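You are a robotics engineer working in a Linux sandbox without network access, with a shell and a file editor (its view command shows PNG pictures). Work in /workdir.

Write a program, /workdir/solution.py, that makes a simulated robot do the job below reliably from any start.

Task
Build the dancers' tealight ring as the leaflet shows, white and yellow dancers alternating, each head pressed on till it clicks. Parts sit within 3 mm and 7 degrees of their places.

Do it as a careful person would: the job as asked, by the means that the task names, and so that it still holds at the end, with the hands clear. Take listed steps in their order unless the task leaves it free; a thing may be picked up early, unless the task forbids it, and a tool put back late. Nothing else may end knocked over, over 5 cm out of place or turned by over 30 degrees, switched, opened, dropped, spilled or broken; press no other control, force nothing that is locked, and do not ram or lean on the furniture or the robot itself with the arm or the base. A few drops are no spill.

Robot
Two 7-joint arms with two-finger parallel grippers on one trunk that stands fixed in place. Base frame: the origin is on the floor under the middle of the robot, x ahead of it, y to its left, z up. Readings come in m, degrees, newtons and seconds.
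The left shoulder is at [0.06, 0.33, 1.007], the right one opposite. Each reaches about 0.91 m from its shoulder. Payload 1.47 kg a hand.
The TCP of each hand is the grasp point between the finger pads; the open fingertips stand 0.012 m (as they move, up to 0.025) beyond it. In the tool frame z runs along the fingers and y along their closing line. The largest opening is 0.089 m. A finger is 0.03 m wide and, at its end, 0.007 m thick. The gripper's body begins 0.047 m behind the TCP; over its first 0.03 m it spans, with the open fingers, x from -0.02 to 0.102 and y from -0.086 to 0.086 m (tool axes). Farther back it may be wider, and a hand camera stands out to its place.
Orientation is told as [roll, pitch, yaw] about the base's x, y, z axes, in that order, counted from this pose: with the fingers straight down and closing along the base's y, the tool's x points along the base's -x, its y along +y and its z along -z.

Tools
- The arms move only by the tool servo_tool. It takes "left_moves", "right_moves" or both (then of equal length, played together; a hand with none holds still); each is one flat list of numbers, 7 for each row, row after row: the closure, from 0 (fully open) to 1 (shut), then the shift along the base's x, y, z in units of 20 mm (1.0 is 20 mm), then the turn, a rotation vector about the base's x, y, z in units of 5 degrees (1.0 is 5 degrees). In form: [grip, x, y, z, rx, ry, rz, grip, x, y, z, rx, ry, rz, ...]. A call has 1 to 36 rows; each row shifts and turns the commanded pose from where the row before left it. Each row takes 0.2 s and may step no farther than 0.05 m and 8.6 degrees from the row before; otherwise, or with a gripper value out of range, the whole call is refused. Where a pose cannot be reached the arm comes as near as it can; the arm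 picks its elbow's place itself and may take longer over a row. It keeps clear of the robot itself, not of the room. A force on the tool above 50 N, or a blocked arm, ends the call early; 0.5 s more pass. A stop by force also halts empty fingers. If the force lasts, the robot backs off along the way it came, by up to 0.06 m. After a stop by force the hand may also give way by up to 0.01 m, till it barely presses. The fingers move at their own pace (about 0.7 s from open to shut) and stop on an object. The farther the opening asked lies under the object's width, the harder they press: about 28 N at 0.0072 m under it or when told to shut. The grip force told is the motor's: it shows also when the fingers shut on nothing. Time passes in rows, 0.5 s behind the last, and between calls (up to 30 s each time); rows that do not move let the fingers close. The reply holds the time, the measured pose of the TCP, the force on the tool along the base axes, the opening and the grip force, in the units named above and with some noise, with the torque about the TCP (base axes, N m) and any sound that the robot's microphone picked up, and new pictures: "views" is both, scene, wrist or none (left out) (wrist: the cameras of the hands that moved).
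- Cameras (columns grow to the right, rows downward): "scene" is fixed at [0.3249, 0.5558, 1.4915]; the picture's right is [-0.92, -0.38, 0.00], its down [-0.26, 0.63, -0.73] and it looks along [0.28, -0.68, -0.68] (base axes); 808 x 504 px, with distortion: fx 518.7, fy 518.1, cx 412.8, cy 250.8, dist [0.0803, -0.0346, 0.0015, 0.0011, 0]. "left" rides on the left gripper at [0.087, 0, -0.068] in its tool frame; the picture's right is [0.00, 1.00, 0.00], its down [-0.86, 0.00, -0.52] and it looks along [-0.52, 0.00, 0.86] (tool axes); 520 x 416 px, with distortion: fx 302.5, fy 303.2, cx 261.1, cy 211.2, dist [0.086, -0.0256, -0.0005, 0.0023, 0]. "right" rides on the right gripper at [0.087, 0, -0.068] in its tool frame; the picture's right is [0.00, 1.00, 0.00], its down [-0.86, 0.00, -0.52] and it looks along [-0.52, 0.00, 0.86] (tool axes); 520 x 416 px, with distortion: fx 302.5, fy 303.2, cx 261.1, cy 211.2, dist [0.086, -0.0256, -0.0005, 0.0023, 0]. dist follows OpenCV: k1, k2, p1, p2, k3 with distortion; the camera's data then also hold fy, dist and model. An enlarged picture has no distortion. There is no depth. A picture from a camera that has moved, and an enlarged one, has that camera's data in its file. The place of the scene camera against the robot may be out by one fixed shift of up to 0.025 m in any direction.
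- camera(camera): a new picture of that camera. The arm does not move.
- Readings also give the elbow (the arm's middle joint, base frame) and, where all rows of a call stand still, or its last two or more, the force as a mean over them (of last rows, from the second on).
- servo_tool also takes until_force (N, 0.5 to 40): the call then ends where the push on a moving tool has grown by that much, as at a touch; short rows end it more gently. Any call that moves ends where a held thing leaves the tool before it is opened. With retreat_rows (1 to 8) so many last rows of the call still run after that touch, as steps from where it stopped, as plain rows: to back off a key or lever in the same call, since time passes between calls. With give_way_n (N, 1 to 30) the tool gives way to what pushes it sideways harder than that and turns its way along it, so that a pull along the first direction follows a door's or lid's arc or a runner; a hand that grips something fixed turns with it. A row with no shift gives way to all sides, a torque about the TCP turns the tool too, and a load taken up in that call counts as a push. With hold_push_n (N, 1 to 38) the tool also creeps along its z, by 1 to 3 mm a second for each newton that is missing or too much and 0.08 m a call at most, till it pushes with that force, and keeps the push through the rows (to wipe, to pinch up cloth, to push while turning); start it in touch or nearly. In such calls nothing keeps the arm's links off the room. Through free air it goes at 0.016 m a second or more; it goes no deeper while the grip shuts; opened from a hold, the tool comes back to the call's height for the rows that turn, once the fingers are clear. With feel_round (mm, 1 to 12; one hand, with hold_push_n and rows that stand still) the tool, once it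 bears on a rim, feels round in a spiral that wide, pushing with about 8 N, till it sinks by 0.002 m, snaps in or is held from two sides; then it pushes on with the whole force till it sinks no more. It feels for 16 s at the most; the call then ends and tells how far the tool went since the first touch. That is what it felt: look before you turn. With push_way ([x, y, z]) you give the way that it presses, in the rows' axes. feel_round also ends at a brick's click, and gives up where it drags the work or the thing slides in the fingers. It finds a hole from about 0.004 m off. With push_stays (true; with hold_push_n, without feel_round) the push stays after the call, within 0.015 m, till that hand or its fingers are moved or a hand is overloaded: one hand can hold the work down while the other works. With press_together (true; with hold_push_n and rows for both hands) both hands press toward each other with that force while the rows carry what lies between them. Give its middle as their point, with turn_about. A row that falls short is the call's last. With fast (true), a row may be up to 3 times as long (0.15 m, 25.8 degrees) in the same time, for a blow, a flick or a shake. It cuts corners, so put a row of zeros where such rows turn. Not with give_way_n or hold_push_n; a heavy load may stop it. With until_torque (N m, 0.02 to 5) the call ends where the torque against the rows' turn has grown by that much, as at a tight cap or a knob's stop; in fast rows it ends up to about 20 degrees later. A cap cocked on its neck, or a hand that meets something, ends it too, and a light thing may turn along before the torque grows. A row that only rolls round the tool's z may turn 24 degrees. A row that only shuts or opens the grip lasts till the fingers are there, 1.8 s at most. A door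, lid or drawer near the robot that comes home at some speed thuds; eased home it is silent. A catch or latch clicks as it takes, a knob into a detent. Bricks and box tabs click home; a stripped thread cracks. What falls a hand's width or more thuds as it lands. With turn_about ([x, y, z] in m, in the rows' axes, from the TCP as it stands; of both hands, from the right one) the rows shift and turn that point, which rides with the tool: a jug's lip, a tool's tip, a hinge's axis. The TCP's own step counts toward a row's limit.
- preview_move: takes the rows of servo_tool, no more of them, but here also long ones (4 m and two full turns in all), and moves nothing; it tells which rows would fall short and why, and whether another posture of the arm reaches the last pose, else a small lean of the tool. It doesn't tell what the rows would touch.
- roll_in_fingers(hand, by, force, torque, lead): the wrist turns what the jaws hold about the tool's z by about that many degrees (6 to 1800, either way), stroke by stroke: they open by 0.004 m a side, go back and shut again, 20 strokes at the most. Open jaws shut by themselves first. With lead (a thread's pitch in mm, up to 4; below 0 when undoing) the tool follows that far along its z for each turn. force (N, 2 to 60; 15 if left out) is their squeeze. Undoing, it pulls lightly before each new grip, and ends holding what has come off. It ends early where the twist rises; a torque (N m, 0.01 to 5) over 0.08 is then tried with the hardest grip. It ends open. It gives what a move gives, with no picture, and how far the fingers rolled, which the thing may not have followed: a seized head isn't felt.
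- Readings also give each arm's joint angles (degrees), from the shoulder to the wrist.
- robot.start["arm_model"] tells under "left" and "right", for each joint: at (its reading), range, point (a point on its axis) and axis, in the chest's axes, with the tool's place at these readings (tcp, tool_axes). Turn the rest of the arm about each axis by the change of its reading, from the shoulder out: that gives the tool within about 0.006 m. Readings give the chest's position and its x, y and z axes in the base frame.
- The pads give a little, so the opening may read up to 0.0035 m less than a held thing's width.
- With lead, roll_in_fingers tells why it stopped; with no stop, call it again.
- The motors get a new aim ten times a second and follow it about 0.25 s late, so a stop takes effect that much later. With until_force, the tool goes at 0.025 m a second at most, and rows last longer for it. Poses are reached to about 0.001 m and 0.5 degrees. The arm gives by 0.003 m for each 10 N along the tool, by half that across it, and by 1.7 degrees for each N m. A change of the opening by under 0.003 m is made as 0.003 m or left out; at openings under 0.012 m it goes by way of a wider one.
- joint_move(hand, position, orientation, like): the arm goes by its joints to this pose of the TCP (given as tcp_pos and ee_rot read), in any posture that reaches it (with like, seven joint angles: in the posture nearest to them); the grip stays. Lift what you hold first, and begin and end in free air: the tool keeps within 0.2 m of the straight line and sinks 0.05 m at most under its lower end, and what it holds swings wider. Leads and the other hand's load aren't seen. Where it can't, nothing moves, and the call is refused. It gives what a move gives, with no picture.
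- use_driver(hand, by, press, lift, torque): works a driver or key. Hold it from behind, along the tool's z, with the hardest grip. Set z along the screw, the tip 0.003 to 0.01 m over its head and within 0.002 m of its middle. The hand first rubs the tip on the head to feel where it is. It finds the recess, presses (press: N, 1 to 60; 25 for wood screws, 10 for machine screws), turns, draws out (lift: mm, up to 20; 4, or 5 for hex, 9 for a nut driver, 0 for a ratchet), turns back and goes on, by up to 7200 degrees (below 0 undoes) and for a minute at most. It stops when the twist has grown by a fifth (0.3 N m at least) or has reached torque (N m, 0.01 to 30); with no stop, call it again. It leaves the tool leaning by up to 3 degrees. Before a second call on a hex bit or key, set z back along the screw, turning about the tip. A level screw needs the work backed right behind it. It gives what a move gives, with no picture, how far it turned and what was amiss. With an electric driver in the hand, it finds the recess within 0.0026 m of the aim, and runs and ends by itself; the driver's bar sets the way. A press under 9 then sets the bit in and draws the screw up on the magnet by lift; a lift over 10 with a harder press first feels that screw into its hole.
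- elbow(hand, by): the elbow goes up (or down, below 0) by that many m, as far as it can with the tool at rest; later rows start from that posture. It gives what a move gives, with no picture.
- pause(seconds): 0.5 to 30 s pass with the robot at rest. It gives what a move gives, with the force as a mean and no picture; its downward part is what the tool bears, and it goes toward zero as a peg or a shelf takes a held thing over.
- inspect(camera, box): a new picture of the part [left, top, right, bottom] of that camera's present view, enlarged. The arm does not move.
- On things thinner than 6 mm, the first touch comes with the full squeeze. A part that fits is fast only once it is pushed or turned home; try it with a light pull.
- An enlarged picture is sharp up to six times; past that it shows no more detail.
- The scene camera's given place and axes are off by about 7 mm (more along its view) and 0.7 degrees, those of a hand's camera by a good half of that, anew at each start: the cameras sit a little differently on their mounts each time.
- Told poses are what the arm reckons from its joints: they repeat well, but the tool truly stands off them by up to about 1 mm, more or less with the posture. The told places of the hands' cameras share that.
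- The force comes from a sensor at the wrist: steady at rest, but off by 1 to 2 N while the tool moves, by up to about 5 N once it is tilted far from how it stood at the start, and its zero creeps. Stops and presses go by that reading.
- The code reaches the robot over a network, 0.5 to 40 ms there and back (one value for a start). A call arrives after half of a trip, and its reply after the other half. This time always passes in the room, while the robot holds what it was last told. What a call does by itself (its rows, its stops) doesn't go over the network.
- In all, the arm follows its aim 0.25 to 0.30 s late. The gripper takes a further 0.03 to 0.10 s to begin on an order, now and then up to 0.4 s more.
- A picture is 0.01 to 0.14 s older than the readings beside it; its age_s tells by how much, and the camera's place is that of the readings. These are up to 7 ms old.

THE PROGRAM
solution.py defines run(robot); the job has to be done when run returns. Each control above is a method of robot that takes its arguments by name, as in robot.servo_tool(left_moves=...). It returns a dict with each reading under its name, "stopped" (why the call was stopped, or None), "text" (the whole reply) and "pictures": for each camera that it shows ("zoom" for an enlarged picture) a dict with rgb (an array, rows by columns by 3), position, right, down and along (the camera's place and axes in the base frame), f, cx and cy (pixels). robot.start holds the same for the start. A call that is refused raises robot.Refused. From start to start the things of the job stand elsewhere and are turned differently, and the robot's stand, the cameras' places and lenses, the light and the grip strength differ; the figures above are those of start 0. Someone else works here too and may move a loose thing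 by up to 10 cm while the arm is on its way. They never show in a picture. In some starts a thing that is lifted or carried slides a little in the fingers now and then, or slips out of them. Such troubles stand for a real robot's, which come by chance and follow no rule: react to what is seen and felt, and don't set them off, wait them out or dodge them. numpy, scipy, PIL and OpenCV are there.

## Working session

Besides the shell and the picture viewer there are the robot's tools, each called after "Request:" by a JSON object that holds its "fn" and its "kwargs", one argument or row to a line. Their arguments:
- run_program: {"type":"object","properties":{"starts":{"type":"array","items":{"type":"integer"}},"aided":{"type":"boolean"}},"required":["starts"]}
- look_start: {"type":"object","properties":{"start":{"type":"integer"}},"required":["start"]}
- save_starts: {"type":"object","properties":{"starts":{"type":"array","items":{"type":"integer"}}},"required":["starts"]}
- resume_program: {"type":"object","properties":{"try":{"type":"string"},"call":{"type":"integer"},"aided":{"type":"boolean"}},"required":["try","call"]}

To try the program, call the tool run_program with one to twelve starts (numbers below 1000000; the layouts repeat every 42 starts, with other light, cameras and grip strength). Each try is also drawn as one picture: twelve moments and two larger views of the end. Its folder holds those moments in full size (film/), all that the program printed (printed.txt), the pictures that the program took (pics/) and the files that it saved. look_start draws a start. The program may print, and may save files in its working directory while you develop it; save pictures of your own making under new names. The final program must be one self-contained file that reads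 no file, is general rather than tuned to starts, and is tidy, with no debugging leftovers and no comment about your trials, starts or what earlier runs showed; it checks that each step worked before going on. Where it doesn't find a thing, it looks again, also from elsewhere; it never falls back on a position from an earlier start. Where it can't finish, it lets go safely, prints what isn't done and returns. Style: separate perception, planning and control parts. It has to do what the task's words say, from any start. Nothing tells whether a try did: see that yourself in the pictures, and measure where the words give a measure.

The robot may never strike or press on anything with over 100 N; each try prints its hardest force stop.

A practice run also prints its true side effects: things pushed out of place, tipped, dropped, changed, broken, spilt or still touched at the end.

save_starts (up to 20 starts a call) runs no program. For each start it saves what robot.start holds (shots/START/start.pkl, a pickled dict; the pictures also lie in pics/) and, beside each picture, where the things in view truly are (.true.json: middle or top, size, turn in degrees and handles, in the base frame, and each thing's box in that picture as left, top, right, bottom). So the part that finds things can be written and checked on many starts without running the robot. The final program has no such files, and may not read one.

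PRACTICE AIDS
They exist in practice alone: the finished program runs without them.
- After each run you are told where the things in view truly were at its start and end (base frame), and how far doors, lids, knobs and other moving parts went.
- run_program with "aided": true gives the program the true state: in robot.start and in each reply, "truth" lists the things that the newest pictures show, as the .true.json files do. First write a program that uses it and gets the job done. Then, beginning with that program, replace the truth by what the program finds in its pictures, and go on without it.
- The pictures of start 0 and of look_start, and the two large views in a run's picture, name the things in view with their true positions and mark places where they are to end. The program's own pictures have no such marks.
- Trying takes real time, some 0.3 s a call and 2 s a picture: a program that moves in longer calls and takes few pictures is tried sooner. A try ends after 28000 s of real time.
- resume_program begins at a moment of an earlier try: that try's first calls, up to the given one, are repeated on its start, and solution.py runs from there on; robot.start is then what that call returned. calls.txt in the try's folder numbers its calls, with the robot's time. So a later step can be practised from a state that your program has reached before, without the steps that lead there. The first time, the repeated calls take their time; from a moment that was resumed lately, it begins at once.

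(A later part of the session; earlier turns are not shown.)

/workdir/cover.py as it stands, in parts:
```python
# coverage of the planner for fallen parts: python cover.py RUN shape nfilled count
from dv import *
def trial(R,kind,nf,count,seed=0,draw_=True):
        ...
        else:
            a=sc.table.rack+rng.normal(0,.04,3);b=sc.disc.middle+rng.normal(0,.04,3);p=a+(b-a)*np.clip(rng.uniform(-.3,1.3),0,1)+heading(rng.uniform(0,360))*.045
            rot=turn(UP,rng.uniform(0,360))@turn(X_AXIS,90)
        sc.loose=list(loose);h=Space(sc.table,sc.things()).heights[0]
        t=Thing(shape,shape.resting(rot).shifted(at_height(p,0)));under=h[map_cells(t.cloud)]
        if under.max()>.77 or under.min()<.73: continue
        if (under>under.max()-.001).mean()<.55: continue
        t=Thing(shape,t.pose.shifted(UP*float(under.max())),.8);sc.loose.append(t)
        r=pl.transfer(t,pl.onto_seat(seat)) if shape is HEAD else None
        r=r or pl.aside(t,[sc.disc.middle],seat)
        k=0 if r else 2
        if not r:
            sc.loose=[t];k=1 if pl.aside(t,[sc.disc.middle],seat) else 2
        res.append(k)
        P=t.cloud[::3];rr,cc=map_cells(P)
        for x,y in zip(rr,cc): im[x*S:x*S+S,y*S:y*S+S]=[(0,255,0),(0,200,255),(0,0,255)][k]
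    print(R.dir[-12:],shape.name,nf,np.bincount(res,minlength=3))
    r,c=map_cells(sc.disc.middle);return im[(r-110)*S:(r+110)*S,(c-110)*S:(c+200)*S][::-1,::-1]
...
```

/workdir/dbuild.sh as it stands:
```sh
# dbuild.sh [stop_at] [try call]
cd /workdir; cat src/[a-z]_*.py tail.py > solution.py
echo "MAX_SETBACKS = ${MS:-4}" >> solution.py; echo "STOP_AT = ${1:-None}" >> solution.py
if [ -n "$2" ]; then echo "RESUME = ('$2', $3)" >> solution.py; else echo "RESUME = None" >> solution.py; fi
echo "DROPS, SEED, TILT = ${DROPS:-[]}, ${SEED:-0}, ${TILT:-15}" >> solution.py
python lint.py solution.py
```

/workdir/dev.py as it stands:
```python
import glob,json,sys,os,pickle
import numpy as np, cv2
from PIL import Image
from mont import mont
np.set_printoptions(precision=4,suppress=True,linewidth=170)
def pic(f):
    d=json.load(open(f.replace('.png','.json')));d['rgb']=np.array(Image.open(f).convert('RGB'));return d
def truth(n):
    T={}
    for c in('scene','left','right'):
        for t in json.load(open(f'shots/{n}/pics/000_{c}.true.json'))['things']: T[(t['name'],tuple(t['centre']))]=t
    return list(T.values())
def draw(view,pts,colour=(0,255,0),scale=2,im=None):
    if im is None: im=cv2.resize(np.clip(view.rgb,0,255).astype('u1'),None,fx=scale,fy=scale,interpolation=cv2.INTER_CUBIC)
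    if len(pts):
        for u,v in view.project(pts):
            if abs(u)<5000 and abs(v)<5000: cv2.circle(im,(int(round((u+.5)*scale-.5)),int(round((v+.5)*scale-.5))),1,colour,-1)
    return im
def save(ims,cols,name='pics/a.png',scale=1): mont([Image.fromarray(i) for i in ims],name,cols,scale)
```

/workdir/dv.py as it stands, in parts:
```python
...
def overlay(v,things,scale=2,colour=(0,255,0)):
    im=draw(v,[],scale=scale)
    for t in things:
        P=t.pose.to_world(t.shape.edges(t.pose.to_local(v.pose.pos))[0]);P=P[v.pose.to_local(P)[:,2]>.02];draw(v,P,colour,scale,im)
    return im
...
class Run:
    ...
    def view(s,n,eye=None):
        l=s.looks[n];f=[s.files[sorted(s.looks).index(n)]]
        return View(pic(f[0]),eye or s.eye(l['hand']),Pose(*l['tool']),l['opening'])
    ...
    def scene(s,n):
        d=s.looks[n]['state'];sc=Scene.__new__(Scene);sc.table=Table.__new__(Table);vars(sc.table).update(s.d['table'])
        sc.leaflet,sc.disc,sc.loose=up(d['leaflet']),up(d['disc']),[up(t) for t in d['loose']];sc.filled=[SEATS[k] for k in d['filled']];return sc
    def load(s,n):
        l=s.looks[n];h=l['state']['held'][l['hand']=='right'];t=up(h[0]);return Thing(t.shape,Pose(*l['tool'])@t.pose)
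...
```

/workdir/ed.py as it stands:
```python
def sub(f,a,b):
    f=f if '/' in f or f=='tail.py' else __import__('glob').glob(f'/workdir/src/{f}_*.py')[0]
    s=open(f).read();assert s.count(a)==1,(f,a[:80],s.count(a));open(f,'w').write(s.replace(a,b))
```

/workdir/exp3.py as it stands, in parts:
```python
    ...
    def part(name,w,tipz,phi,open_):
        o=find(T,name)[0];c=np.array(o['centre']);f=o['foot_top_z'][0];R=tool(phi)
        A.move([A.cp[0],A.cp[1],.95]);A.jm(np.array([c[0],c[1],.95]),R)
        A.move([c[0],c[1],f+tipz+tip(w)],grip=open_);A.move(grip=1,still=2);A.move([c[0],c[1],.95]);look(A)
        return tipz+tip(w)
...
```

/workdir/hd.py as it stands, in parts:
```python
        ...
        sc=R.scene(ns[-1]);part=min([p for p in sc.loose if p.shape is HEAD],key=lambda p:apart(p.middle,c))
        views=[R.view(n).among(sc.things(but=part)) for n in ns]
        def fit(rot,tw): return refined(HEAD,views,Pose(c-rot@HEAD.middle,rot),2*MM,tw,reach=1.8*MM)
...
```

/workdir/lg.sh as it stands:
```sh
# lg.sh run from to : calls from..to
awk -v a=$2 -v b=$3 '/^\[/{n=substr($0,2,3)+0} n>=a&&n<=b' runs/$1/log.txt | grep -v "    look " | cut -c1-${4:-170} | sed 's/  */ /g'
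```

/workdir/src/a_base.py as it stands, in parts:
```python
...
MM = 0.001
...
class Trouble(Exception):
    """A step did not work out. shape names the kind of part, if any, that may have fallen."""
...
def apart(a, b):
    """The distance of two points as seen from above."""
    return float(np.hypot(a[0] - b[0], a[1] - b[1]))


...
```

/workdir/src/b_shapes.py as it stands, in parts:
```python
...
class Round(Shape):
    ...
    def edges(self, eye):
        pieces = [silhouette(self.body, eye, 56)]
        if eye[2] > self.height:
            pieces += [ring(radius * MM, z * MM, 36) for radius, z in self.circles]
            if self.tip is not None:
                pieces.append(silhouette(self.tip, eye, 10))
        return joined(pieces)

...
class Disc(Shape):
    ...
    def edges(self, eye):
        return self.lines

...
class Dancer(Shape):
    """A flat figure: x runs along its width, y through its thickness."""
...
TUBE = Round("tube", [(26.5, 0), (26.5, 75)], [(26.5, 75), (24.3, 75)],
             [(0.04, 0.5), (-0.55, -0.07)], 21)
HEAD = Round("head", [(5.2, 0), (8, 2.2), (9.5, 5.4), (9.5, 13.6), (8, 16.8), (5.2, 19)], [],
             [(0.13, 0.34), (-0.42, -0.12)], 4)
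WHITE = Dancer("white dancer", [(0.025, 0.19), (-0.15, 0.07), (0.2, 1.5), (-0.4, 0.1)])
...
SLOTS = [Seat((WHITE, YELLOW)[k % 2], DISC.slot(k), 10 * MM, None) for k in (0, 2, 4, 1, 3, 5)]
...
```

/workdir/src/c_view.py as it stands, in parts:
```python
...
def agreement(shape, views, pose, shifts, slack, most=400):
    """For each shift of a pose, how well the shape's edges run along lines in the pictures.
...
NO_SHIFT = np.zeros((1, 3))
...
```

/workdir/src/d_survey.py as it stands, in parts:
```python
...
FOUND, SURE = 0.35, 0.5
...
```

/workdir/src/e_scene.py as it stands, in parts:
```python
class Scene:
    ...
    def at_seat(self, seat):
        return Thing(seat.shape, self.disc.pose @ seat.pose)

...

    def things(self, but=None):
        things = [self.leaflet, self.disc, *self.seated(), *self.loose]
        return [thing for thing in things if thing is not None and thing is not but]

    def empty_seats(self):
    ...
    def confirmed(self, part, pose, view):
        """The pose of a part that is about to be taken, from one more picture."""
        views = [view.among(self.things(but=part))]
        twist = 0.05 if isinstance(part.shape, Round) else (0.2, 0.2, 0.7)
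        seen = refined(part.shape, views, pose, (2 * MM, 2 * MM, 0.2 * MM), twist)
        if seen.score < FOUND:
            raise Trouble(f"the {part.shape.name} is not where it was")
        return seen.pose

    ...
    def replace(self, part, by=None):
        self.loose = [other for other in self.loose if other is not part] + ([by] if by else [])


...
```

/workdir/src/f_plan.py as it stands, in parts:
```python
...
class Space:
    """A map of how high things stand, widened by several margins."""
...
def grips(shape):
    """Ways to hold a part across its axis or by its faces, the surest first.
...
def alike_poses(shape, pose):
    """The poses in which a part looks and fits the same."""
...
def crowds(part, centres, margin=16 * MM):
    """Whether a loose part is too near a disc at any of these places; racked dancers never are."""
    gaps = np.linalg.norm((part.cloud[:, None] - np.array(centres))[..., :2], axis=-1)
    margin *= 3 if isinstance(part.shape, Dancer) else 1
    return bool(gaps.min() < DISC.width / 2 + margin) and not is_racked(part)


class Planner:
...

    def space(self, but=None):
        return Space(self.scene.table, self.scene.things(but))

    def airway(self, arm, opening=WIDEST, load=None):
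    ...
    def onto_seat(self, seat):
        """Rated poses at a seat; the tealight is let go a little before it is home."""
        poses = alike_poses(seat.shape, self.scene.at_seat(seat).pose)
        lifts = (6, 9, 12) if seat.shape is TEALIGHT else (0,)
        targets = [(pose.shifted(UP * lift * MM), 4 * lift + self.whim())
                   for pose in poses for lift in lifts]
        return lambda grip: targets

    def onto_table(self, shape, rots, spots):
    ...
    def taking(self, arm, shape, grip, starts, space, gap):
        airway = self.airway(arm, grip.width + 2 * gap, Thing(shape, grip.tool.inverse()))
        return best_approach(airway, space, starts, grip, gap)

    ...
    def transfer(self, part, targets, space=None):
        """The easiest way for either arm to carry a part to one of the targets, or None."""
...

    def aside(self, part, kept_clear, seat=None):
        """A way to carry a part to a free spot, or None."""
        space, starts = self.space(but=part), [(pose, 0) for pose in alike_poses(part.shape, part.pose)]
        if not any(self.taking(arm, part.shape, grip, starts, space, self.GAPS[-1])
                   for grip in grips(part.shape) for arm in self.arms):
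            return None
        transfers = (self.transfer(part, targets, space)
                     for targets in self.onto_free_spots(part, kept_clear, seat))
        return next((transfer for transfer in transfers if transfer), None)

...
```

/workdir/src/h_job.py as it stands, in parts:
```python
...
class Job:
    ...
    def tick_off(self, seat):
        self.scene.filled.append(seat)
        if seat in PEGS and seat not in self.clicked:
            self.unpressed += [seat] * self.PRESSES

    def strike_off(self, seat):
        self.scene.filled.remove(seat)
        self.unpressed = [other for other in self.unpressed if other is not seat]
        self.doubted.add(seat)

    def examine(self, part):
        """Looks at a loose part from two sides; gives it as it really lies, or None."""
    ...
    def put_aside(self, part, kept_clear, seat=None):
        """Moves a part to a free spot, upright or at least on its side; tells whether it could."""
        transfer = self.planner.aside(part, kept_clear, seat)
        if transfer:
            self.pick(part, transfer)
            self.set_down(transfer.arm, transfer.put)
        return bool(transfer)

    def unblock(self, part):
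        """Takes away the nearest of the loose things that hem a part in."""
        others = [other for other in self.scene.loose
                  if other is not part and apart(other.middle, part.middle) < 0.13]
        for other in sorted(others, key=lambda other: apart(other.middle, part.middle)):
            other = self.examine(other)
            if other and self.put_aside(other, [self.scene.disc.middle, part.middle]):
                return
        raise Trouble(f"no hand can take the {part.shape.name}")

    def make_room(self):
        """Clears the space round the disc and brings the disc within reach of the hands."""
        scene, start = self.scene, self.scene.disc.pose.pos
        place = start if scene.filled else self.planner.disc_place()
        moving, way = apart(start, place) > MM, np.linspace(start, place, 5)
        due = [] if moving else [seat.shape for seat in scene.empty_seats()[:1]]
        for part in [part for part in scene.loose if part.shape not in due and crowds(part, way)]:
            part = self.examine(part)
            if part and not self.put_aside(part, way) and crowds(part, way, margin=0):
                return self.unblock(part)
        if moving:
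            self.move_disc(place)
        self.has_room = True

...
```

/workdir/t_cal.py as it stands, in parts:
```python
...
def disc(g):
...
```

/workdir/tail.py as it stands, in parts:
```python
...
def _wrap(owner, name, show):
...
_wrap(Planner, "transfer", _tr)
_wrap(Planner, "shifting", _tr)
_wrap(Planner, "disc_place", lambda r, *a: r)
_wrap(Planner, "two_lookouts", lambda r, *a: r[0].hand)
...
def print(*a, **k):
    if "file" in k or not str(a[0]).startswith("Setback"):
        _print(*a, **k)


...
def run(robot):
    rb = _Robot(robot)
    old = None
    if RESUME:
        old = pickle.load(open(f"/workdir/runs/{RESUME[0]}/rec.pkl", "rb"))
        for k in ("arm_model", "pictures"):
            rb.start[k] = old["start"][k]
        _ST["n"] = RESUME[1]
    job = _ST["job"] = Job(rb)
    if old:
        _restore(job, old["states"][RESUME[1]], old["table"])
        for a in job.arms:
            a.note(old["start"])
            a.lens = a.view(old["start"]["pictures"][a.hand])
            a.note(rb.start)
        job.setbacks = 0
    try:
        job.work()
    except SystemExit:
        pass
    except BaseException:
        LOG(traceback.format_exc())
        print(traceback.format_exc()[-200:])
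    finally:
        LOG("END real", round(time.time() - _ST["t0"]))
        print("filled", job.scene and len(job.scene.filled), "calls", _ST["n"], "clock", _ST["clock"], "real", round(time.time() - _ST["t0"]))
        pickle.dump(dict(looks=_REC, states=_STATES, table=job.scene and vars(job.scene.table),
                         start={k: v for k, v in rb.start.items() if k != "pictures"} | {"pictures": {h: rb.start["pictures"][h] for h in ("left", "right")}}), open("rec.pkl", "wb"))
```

```bash
cd /workdir && python - <<'EOF'
import glob,re,collections
for f in sorted(glob.glob('runs/0[12][0-9]_*/log.txt')):
    blks=open(f).read().split('==== STEP')
    for i,blk in enumerate(blks):
        t=re.findall(r'\[ *(\d+) .*\] transfer (\w+) grip (\[.*?\]) pitch (\S+) open (\S+) .*tilt (\d+) .*\[\[(.*?)\] tilt (\d+) ',blk);s=re.findall(r'studied ([a-z ]+) \[.*lean (\S+)',blk)
        if not t or not s or 'dancer' not in s[-1][0] or 'confirmed' not in blk: continue
        if abs(float(t[-1][4])-.028)<.011 and float(s[-1][1])<8 and 'look insert' in blk: continue
        tr=re.findall(r'!!!! TROUBLE (.*) @',blk)
        ih=re.findall(r'in_hand.* lean (\S+) .*tilt (\d+)',blk)
        nx=re.findall(r'studied.* tilt (\d+)',blks[i+1]) if i+1<len(blks) else ''
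        print(f[5:-8],t[-1][0],'lean',s[-1][1],t[-1][2:6],'put',t[-1][7],'insert' if 'look insert' in blk else 'aside',tr,'feel' if 'feel_round' in blk else '',ih,'next',nx[:1])
EOF
```

```text
013_start3 172 lean 0.0 ('[ 0.  0. 82.]', '0', '0.028', '0') put 0 aside []  [('0.5', '7')] next 
015_start3 286 lean 0.1 ('[ 0.  0. 82.]', '0', '0.028', '0') put 0 aside ['the yellow dancer slipped out of the fingers']  [] next []
016_start3 171 lean 0.2 ('[ 0.  0. 82.]', '0', '0.028', '0') put 0 aside ['the white dancer slipped out of the fingers']  [('0.2', '0')] next []
016_start3 212 lean 81.5 ('[-0. 23. 58.]', '-60', '0.072', '28') put 60 aside []  [('81.5', '81'), ('0.1', '0')] next ['0']
017_start11 276 lean 0.2 ('[ 0.  0. 82.]', '0', '0.028', '0') put 0 aside ['DEV dropped yellow dancer']  [('0.3', '0')] next []
017_start11 318 lean 11.6 ('[ 0.  0. 82.]', '0', '0.028', '12') put 0 insert []  [('11.8', '12'), ('0.0', '0'), ('0.2', '0')] next ['90']
017_start11 345 lean 89.8 ('[  0. -23.  58.]', '60', '0.072', '30') put 60 aside []  [('89.8', '90'), ('0.4', '0')] next ['0']
017_start13 267 lean 0.8 ('[ 0.  0. 82.]', '0', '0.028', '1') put 0 aside ['DEV dropped white dancer']  [('0.6', '1')] next []
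017_start13 361 lean 10.2 ('[ 0.  0. 82.]', '0', '0.028', '10') put 0 insert [] feel [('10.5', '11'), ('0.4', '1'), ('0.2', '0')] next ['0']
017_start14 289 lean 0.1 ('[ 0.  0. 82.]', '0', '0.028', '0') put 0 aside ['DEV dropped yellow dancer']  [('0.2', '0')] next []
017_start15 248 lean 0.3 ('[ 0.  0. 82.]', '0', '0.028', '0') put 0 aside ['DEV dropped yellow dancer']  [('0.6', '0')] next []
017_start16 216 lean 0.2 ('[ 0.  0. 82.]', '0', '0.028', '0') put 0 aside ['DEV dropped white dancer']  [('0.2', '0')] next []
017_start16 461 lean 87.6 ('[-0. 23. 58.]', '-60', '0.072', '29') put 60 aside []  [('88.4', '89'), ('1.8', '2')] next ['0']
017_start18 298 lean 0.2 ('[ 0.  0. 82.]', '0', '0.028', '0') put 0 aside ['DEV dropped yellow dancer']  [('0.1', '0')] next []
017_start19 263 lean 0.3 ('[ 0.  0. 82.]', '0', '0.028', '0') put 0 aside ['DEV dropped yellow dancer']  [('0.5', '0')] next []
018_start53 128 lean 0.1 ('[ 0.  0. 82.]', '0', '0.028', '0') put 0 aside ['the white dancer slipped out of the fingers']  [('0.4', '0')] next []
018_start53 169 lean 11.8 ('[ 0.  0. 82.]', '0', '0.028', '12') put 0 insert [] feel [('11.8', '12'), ('0.5', '0'), ('0.2', '1')] next ['0']
018_start53 274 lean 0.0 ('[ 0.  0. 82.]', '0', '0.028', '0') put 0 aside []  [('0.1', '0'), ('0.2', '0')] next ['90']
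018_start53 297 lean 89.6 ('[ 0. 23. 62.]', '-50', '0.072', '40') put 50 aside ['the white dancer slipped out of the fingers']  [] next []
018_start53 337 lean 107.8 ('[ 0. 23. 62.]', '-70', '0.072', '2') put 20 aside []  [('107.7', '108'), ('90.1', '91')] next ['90']
018_start53 360 lean 89.8 ('[ 0. 21. 68.]', '-30', '0.072', '60') put 30 aside ['the robot refused a move: it found no way there; nothing moved']  [('89.7', '90')] next []
021_start53 360 lean 89.4 ('[ 0. 24. 24.]', '-30', '0.052', '59') put 30 aside ['the white dancer is not where it was']  [] next []
021_start53 394 lean 89.6 ('[ 0. 21. 68.]', '-30', '0.072', '60') put 30 insert ['the white dancer slipped out of the fingers'] feel [('89.4', '90'), ('0.6', '1'), ('0.6', '3')] next []
```

```bash
cd /workdir && python - <<'EOF'
from dv import *
R=Run('021_start53');ims=[]
for n in (364,399,413,415):
    sc=R.scene(n);v=R.view(n);ts=[R.load(n)] if n>410 else [t for t in sc.loose if t.shape is WHITE]
    im=overlay(v,ts,scale=1);
    if n<410: im[v.free==0]//=2
    ims.append(cv2.resize(im[...,::-1],(520,416)))
cv2.imwrite('pics/a.png',np.vstack([np.hstack(ims[:2]),np.hstack(ims[2:])]))
EOF
```

```text
(no output)
```

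View /workdir/pics/a.png

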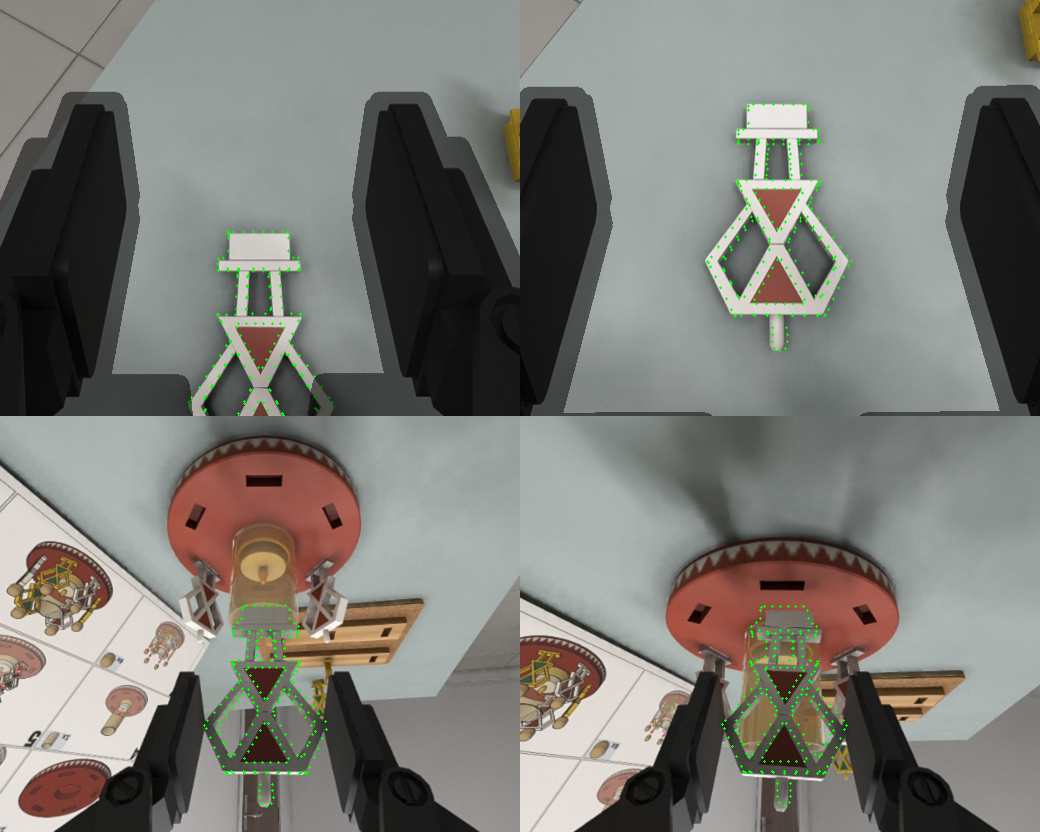

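```bash
cd /workdir && cat > /tmp/p.py <<'EOF'
from ed import sub
sub('e','''        if seen.score < FOUND:
            raise Trouble(f"the {part.shape.name} is not where it was")''','''        if agreement(part.shape, views, seen.pose, NO_SHIFT, 0.5 * MM)[0] < FOUND:
            raise Trouble(f"the {part.shape.name} is not where it was")''')
sub('f','''        """Rated poses at a seat; the tealight is let go a little before it is home."""''','''        """Rated poses at a seat; the tealight is let go a little before it is home.

        A dancer must be held by its faces, as it swings between the fingers when held by its edges.
        """''')
sub('f','''        return lambda grip: targets
''','''        return lambda grip: [] if seat in SLOTS and grip.width > 2 * Dancer.THICKNESS else targets
''')
sub('f','''    def space(self, but=None):
        return Space(self.scene.table, self.scene.things(but))
''','''    def space(self, *but):
        return Space(self.scene.table, self.scene.things(*but))
''')
sub('f','''    def aside(self, part, kept_clear, seat=None):
        """A way to carry a part to a free spot, or None."""
        space, starts = self.space(but=part), [(pose, 0) for pose in alike_poses(part.shape, part.pose)]
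        if not any(self.taking(arm, part.shape, grip, starts, space, self.GAPS[-1])
                   for grip in grips(part.shape) for arm in self.arms):
            return None
''','''    def can_take(self, part, space):
        starts = [(pose, 0) for pose in alike_poses(part.shape, part.pose)]
        return any(self.taking(arm, part.shape, grip, starts, space, self.GAPS[-1])
                   for grip in grips(part.shape) for arm in self.arms)

    def hindrances(self, part):
        """The movable things round a part, each with its seat if it has one.

        First come those whose going would free the part, loose before seated, then the nearest.
        """
        scene, rated = self.scene, []
        seats = [seat for seat in scene.filled if (seat in SLOTS or seat.shape is TUBE)
                 and all(other.base is not seat for other in scene.filled)]
        for other, seat in [*((other, None) for other in scene.loose if other is not part),
                            *((scene.at_seat(seat), seat) for seat in seats)]:
            gap = apart(other.middle, part.middle)
            if gap < 0.13:
                frees = self.can_take(part, self.space(part, seat or other))
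                rated.append((gap + 0.05 * bool(seat) - frees, len(rated), other, seat))
        return [entry[2:] for entry in sorted(rated)]

    def aside(self, part, kept_clear, seat=None):
        """A way to carry a part to a free spot, or None."""
        space = self.space(but=part)
        if not self.can_take(part, space):
            return None
''')
import re
for f in ('src/f_plan.py','src/e_scene.py'):
    s=open(f).read();s=re.sub(r'(space|things)\(but=(\w+)\)',r'\1(\2)',s);open(f,'w').write(s)
sub('e','''    def things(self, but=None):
        things = [self.leaflet, self.disc, *self.seated(), *self.loose]
        return [thing for thing in things if thing is not None and thing is not but]
''','''    def things(self, *but):
        """All that stands on the table, but for the given things and the parts at the given seats."""
        seated = [self.at_seat(seat) for seat in self.filled if seat not in but]
        return [thing for thing in (self.leaflet, self.disc, *seated, *self.loose)
                if thing is not None and thing not in but]
''')
sub('h','''        """Takes away the nearest of the loose things that hem a part in."""
        others = [other for other in self.scene.loose
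                  if other is not part and apart(other.middle, part.middle) < 0.13]
        for other in sorted(others, key=lambda other: apart(other.middle, part.middle)):
            other = self.examine(other)
            if other and self.put_aside(other, [self.scene.disc.middle, part.middle]):
                return
''','''        """Takes away one of the things that hem a part in, if need be out of the ring again."""
        scene = self.scene
        kept_clear = [scene.disc.middle, part.middle]
        for other, seat in self.planner.hindrances(part):
            if seat is None:
                other = self.examine(other)
                if not other or self.put_aside(other, kept_clear):
                    return
            elif self.planner.can_take(other, self.planner.space(seat)):
                self.strike_off(seat)
                self.has_room = False
                if self.put_aside(other, kept_clear):
                    return
                self.tick_off(seat)
''')
EOF
python /tmp/p.py; grep -n "but=" src/*.py; sed -i 's/sc.things(but=part)/sc.things(part)/' hd.py; grep -n "but=" *.py | grep -v solution | head; grep "STEP" runs/021_start53/log.txt | tail -5; grep -c . runs/021_start53/calls.txt; tail -3 runs/021_start53/calls.txt; bash lg.sh 021_start53 466 476 200 | grep "studied\|STEP\|dancer.*lean [0-9][0-9]"
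```

```text
src/b_shapes.py:292:    def in_sight(self, points, eye, but=None):
src/b_shapes.py:301:            seen = self.in_sight(points, eye, but=part)
p1.py:13:    def in_sight(self, points, eye, but=None):
p1.py:22:            seen = self.in_sight(points, eye, but=part)
p1.py:82:sub('e','''        views = hidden_by(views, self.things(but=part), part.middle)
p1.py:83:''','''        views = [view.among(self.things(but=part)) for view in views]
p1.py:85:sub('e','''        views = hidden_by([view], self.things(but=part), part.middle)
p1.py:86:''','''        views = [view.among(self.things(but=part))]
t9.py:6:  t=max((t for t in sc.loose if t.shape is sh),key=lambda t:t.score);sp=pl.space(but=t);seen=set()
[445  783.5] ==== STEP filled 5 real 224
[445  783.5] ==== STEP filled 5 real 224
[470  852.2] ==== STEP filled 5 real 319
[475  891.0] ==== STEP filled 5 real 350
[500  935.6] ==== STEP filled 5 real 436
505
503 972.7 s joint_move
504 972.7 s inspect
505 983.1 s joint_move
 white dancer [0.6046 0.0097 0.7734] lean 104.3 yaw 107.7 sc 0.44
[470 852.2] ==== STEP filled 5 real 319
[475 891.0] studied white dancer [0.6042 0.0107 0.7717] lean 97.6 yaw 103.1 sc 0.86 | err [-0.8 0.7 -1.3] tilt 97 yaw -76.0 (6.2s)
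[475 891.0] ==== STEP filled 5 real 350
```

```bash
cd /workdir && cat > /tmp/p.py <<'EOF'
from ed import sub
sub('f','''        scene, rated = self.scene, []
        seats = [seat for seat in scene.filled if (seat in SLOTS or seat.shape is TUBE)
                 and all(other.base is not seat for other in scene.filled)]
''','''        scene, rated = self.scene, []
        seats = [seat for seat in scene.filled if (seat in SLOTS or seat.shape is TUBE)
                 and all(other.base is not seat for other in scene.filled)]
        if not self.can_take(part, self.space(*seats, *scene.loose)):
            return []
''')
sub('h','''                self.strike_off(seat)
                self.has_room = False
''','''                self.strike_off(seat)
                self.has_room, self.setbacks = False, self.setbacks + 1
''')
sub('h','''not self.put_aside(part, way) and crowds(part, way, margin=0):''','''not self.put_aside(part, way) and (scene.filled or crowds(part, way, margin=0)):''')
s=open('cover.py').read()
s=s.replace('''        r=pl.transfer(t,pl.onto_seat(seat)) if shape is HEAD else None
        r=r or pl.aside(t,[sc.disc.middle],seat)
        k=0 if r else 2
        if not r:
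            sc.loose=[t];k=1 if pl.aside(t,[sc.disc.middle],seat) else 2
''','''        k=0 if pl.can_take(t,pl.space(t)) else 1 if pl.can_take(t,pl.space(*sc.loose)) else 3 if pl.can_take(t,pl.space(*sc.loose,*[s for s in sc.filled if (s in SLOTS or s.shape is TUBE) and all(o.base is not s for o in sc.filled)])) else 2
''').replace('(0,0,255)][k]','(0,0,255),(255,120,0)][k]').replace('minlength=3','minlength=4')
open('cover.py','w').write(s)
EOF
python /tmp/p.py; time python cover.py "(4,8,10,13)" 40
```

```text
/017_start15 white dancer 4 [28  8  2  2]
/017_start15 yellow dancer 8 [35  0  1  4]
/017_start15 head 10 [33  0  2  5]
/017_start15 head 13 [35  0  3  2]
/017_start18 white dancer 4 [25 12  1  2]
/017_start18 yellow dancer 8 [34  0  3  3]
/017_start18 head 10 [37  0  1  2]
/017_start18 head 13 [37  0  3  0]
/017_start13 white dancer 4 [30  5  1  4]
/017_start13 yellow dancer 8 [39  0  0  1]
/017_start13 head 10 [31  0  5  4]
/017_start13 head 13 [31  0  7  2]
real	3m8.090s
user	4m26.210s
sys	0m0.585s
```

View /workdir/pics/a.png

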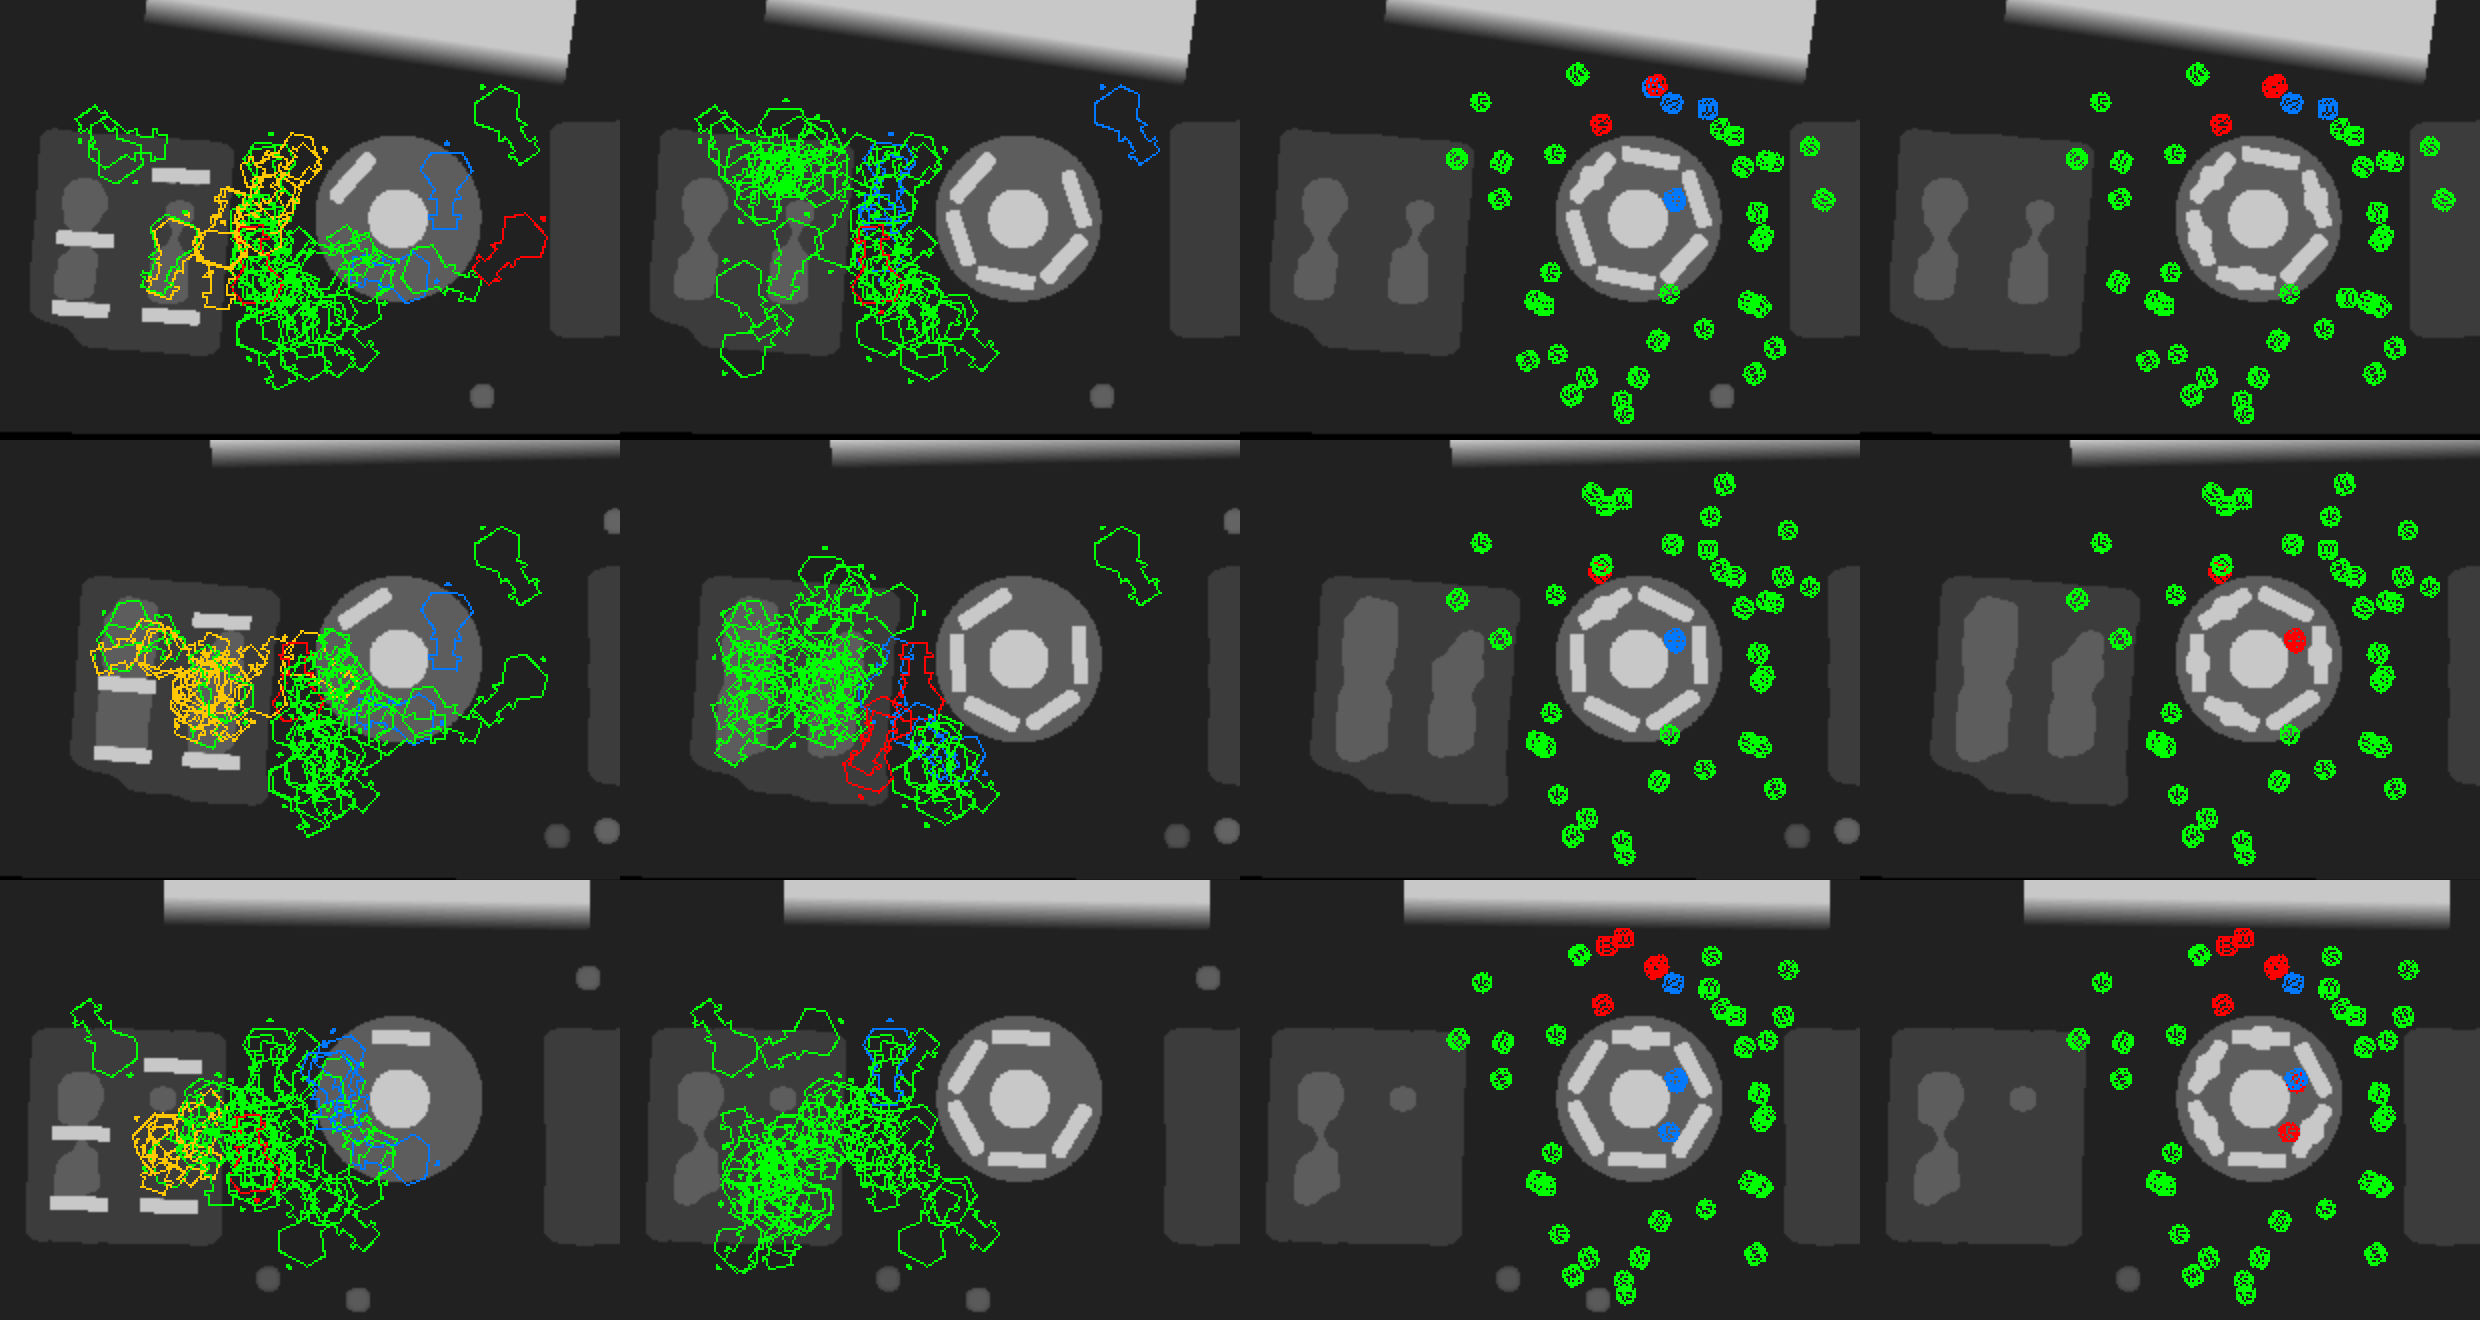

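```bash
cd /workdir && python - <<'EOF'
import pickle
from ed import sub
a=pickle.load(open('runs/018_start53/rec.pkl','rb'));b=pickle.load(open('runs/021_start53/rec.pkl','rb'));b['start']=a['start'];pickle.dump(b,open('runs/021_start53/rec.pkl','wb'))
sub('tail.py','''start={k: v for k, v in rb.start.items()''','''start=old["start"] if old else {k: v for k, v in rb.start.items()''')
sub('tail.py','''        job.setbacks = 0
''','''        job.setbacks = job.failures = 0
''')
sub('tail.py','''_wrap(Planner, "shifting", _tr)''','''_wrap(Planner, "shifting", _tr)
_wrap(Planner, "hindrances", lambda r, *a: [(o.shape.name, np.round(o.middle, 2), bool(s)) for o, s in r])''')
EOF
MS=6 bash dbuild.sh 7 021_start53 470
```

```text
(no output)
```

Request:
{"fn": "resume_program", "kwargs": {
  "try": "021_start53",
  "call": 469,
  "aided": true
}}

```text
start 53: the program ran to its end; ended at 1064 s after 128 calls; force stops 0; side effects: none; picture: runs/022_start53/film.png
truly, at the start (base frame, m): slotted disc middle [0.585, 0.047, 0.749], turned -76.0 degrees; dancer middle [0.491, 0.334, 0.791], turned -99.0 degrees; dancer middle [0.56, 0.323, 0.791], turned -99.0 degrees; dancer middle [0.629, 0.312, 0.791], turned -99.0 degrees; dancer middle [0.615, 0.223, 0.791], turned -99.0 degrees; dancer middle [0.546, 0.234, 0.791], turned -99.0 degrees; dancer middle [0.476, 0.245, 0.791], turned -99.0 degrees; brass holder middle [0.403, 0.026, 0.752], turned 179.0 degrees; battery tealight middle [0.752, -0.299, 0.763], turned -141.0 degrees; clear tube shade middle [0.681, -0.389, 0.777], turned -56.0 degrees; bead head middle [0.413, -0.182, 0.749], turned -20.0 degrees; bead head middle [0.409, -0.302, 0.749], turned -42.0 degrees; bead head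 middle [0.538, -0.438, 0.749], turned -164.0 degrees; bead head middle [0.701, -0.221, 0.749], turned -159.0 degrees; bead head middle [0.52, -0.23, 0.757], turned -90.0 degrees; bead head middle [0.405, -0.126, 0.749], turned -50.0 degrees
truly, at the end (base frame, m): slotted disc middle [0.585, 0.046, 0.749], turned -77.0 degrees; dancer middle [0.568, -0.012, 0.791], turned -17.0 degrees; dancer middle [0.568, 0.322, 0.791], turned -99.0 degrees; dancer middle [0.544, 0.091, 0.791], turned -137.0 degrees; dancer middle [0.615, 0.223, 0.791], turned -99.0 degrees; dancer middle [0.645, 0.06, 0.791], turned -77.0 degrees; dancer middle [0.603, 0.105, 0.791], turned -16.0 degrees; brass holder middle [0.586, 0.047, 0.76], turned -168.0 degrees; battery tealight middle [0.586, 0.047, 0.775], turned -113.0 degrees; clear tube shade middle [0.586, 0.047, 0.795], turned -29.0 degrees; bead head middle [0.413, -0.182, 0.749], turned -20.0 degrees; bead head middle [0.409, -0.302, 0.749], turned -42.0 degrees; bead head middle [0.538, -0.438, 0.749], turned -164.0 degrees; bead head middle [0.701, -0.221, 0.749], turned -159.0 degrees; bead head middle [0.52, -0.23, 0.757], turned -90.0 degrees; bead head middle [0.405, -0.126, 0.749], turned -50.0 degrees
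Not done: 2 x yellow dancer still to be fitted.
Not done: 6 x head still to be fitted.
filled 7 calls 598 clock 1064.2 real 422
```

```bash
cd /workdir && cat > sm.sh <<'EOF'
# sm.sh run from to : summary of decisions
bash lg.sh $1 ${2:-0} ${3:-9999} ${4:-190} | grep "studied\|!!!!\|hindr\|DEV\|REFUSED\|STEP\|transfer [lr]\|feel_round\|Error" | awk '/transfer/{t=$0;next} {if(t)print t;t="";print}' | awk '/STEP/{s=$5 $6; if(s==p)next; p=s} {print}' | sed 's/([0-9.]*s)//; s/ real [0-9]*//; s/\] yaw.*//'
EOF
bash sm.sh 022_start53
```

```text
[470 0.0] ==== STEP filled 5
[474 851.4] studied white dancer [0.6136 0.0193 0.8039] lean 15.3 yaw 137.2 sc 0.05 | err [-31.4 -40.7 12.9] tilt 0 yaw -77.0 
[474 851.4] !!!! TROUBLE no loose white dancer is in sight @ fill/choose
[503 927.1] studied white dancer [0.5425 0.3679 0.7563] lean 74.3 yaw -26.9 sc 0.80 | err [ 0.5 -0.1 0.3] tilt 74 yaw -27.0 
[503 927.1] transfer left grip [ 0. 26. 10.] pitch -75 open 0.052 [[0.559 0.404 0.772] tilt 5 cam 63 c38] [[0.44 0.114 0.77 ] tilt 15 cam 0 c10] 
[526 963.9] studied white dancer [0.4052 0.1134 0.7434] lean 90.0 yaw -89.5 sc 0.78 | err [ 0.2 0.4 -0.6] tilt 90 yaw -89.0 
[526 963.9] transfer right grip [ 0. 24. 62.] pitch -50 open 0.072 [[0.387 0.113 0.768] tilt 40 cam 1 c30] [[0.382 0.114 0.802] tilt 50 cam 180 c38] 
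[551 1006.1] studied white dancer [0.4072 0.1148 0.7834] lean 0.1 yaw 90.3 sc 0.71 | err [ 0.2 -0.2 0.4] tilt 0 yaw 90.0 
[551 1006.1] transfer left grip [ 0. 0. 82.] pitch 0 open 0.028 [[0.407 0.115 0.822] tilt 0 cam 90 c7] [[ 0.568 -0.012 0.83 ] tilt 0 cam -17 c36] 
[572 1033.3] ==== STEP filled 6
[576 1038.1] studied yellow dancer [0.5919 0.4636 0.7834] lean 0.1 yaw 30.1 sc 0.80 | err [-0.1 -0.4 0.4] tilt 0 yaw 30.0 
[576 1038.1] transfer left grip [ 0. 0. 82.] pitch 0 open 0.028 [[0.592 0.464 0.822] tilt 0 cam 30 c1] [[0.603 0.105 0.83 ] tilt 0 cam -17 c0] 
[597 1062.1] ==== STEP filled 7
```

```bash
cd /workdir
MS=14 DROPS="[[0,1,2],[3,4,5],[6,7,8],[9,10,11,12,13,14]]" SEED=1 TILT=15 bash dbuild.sh
```

```text
(no output)
```

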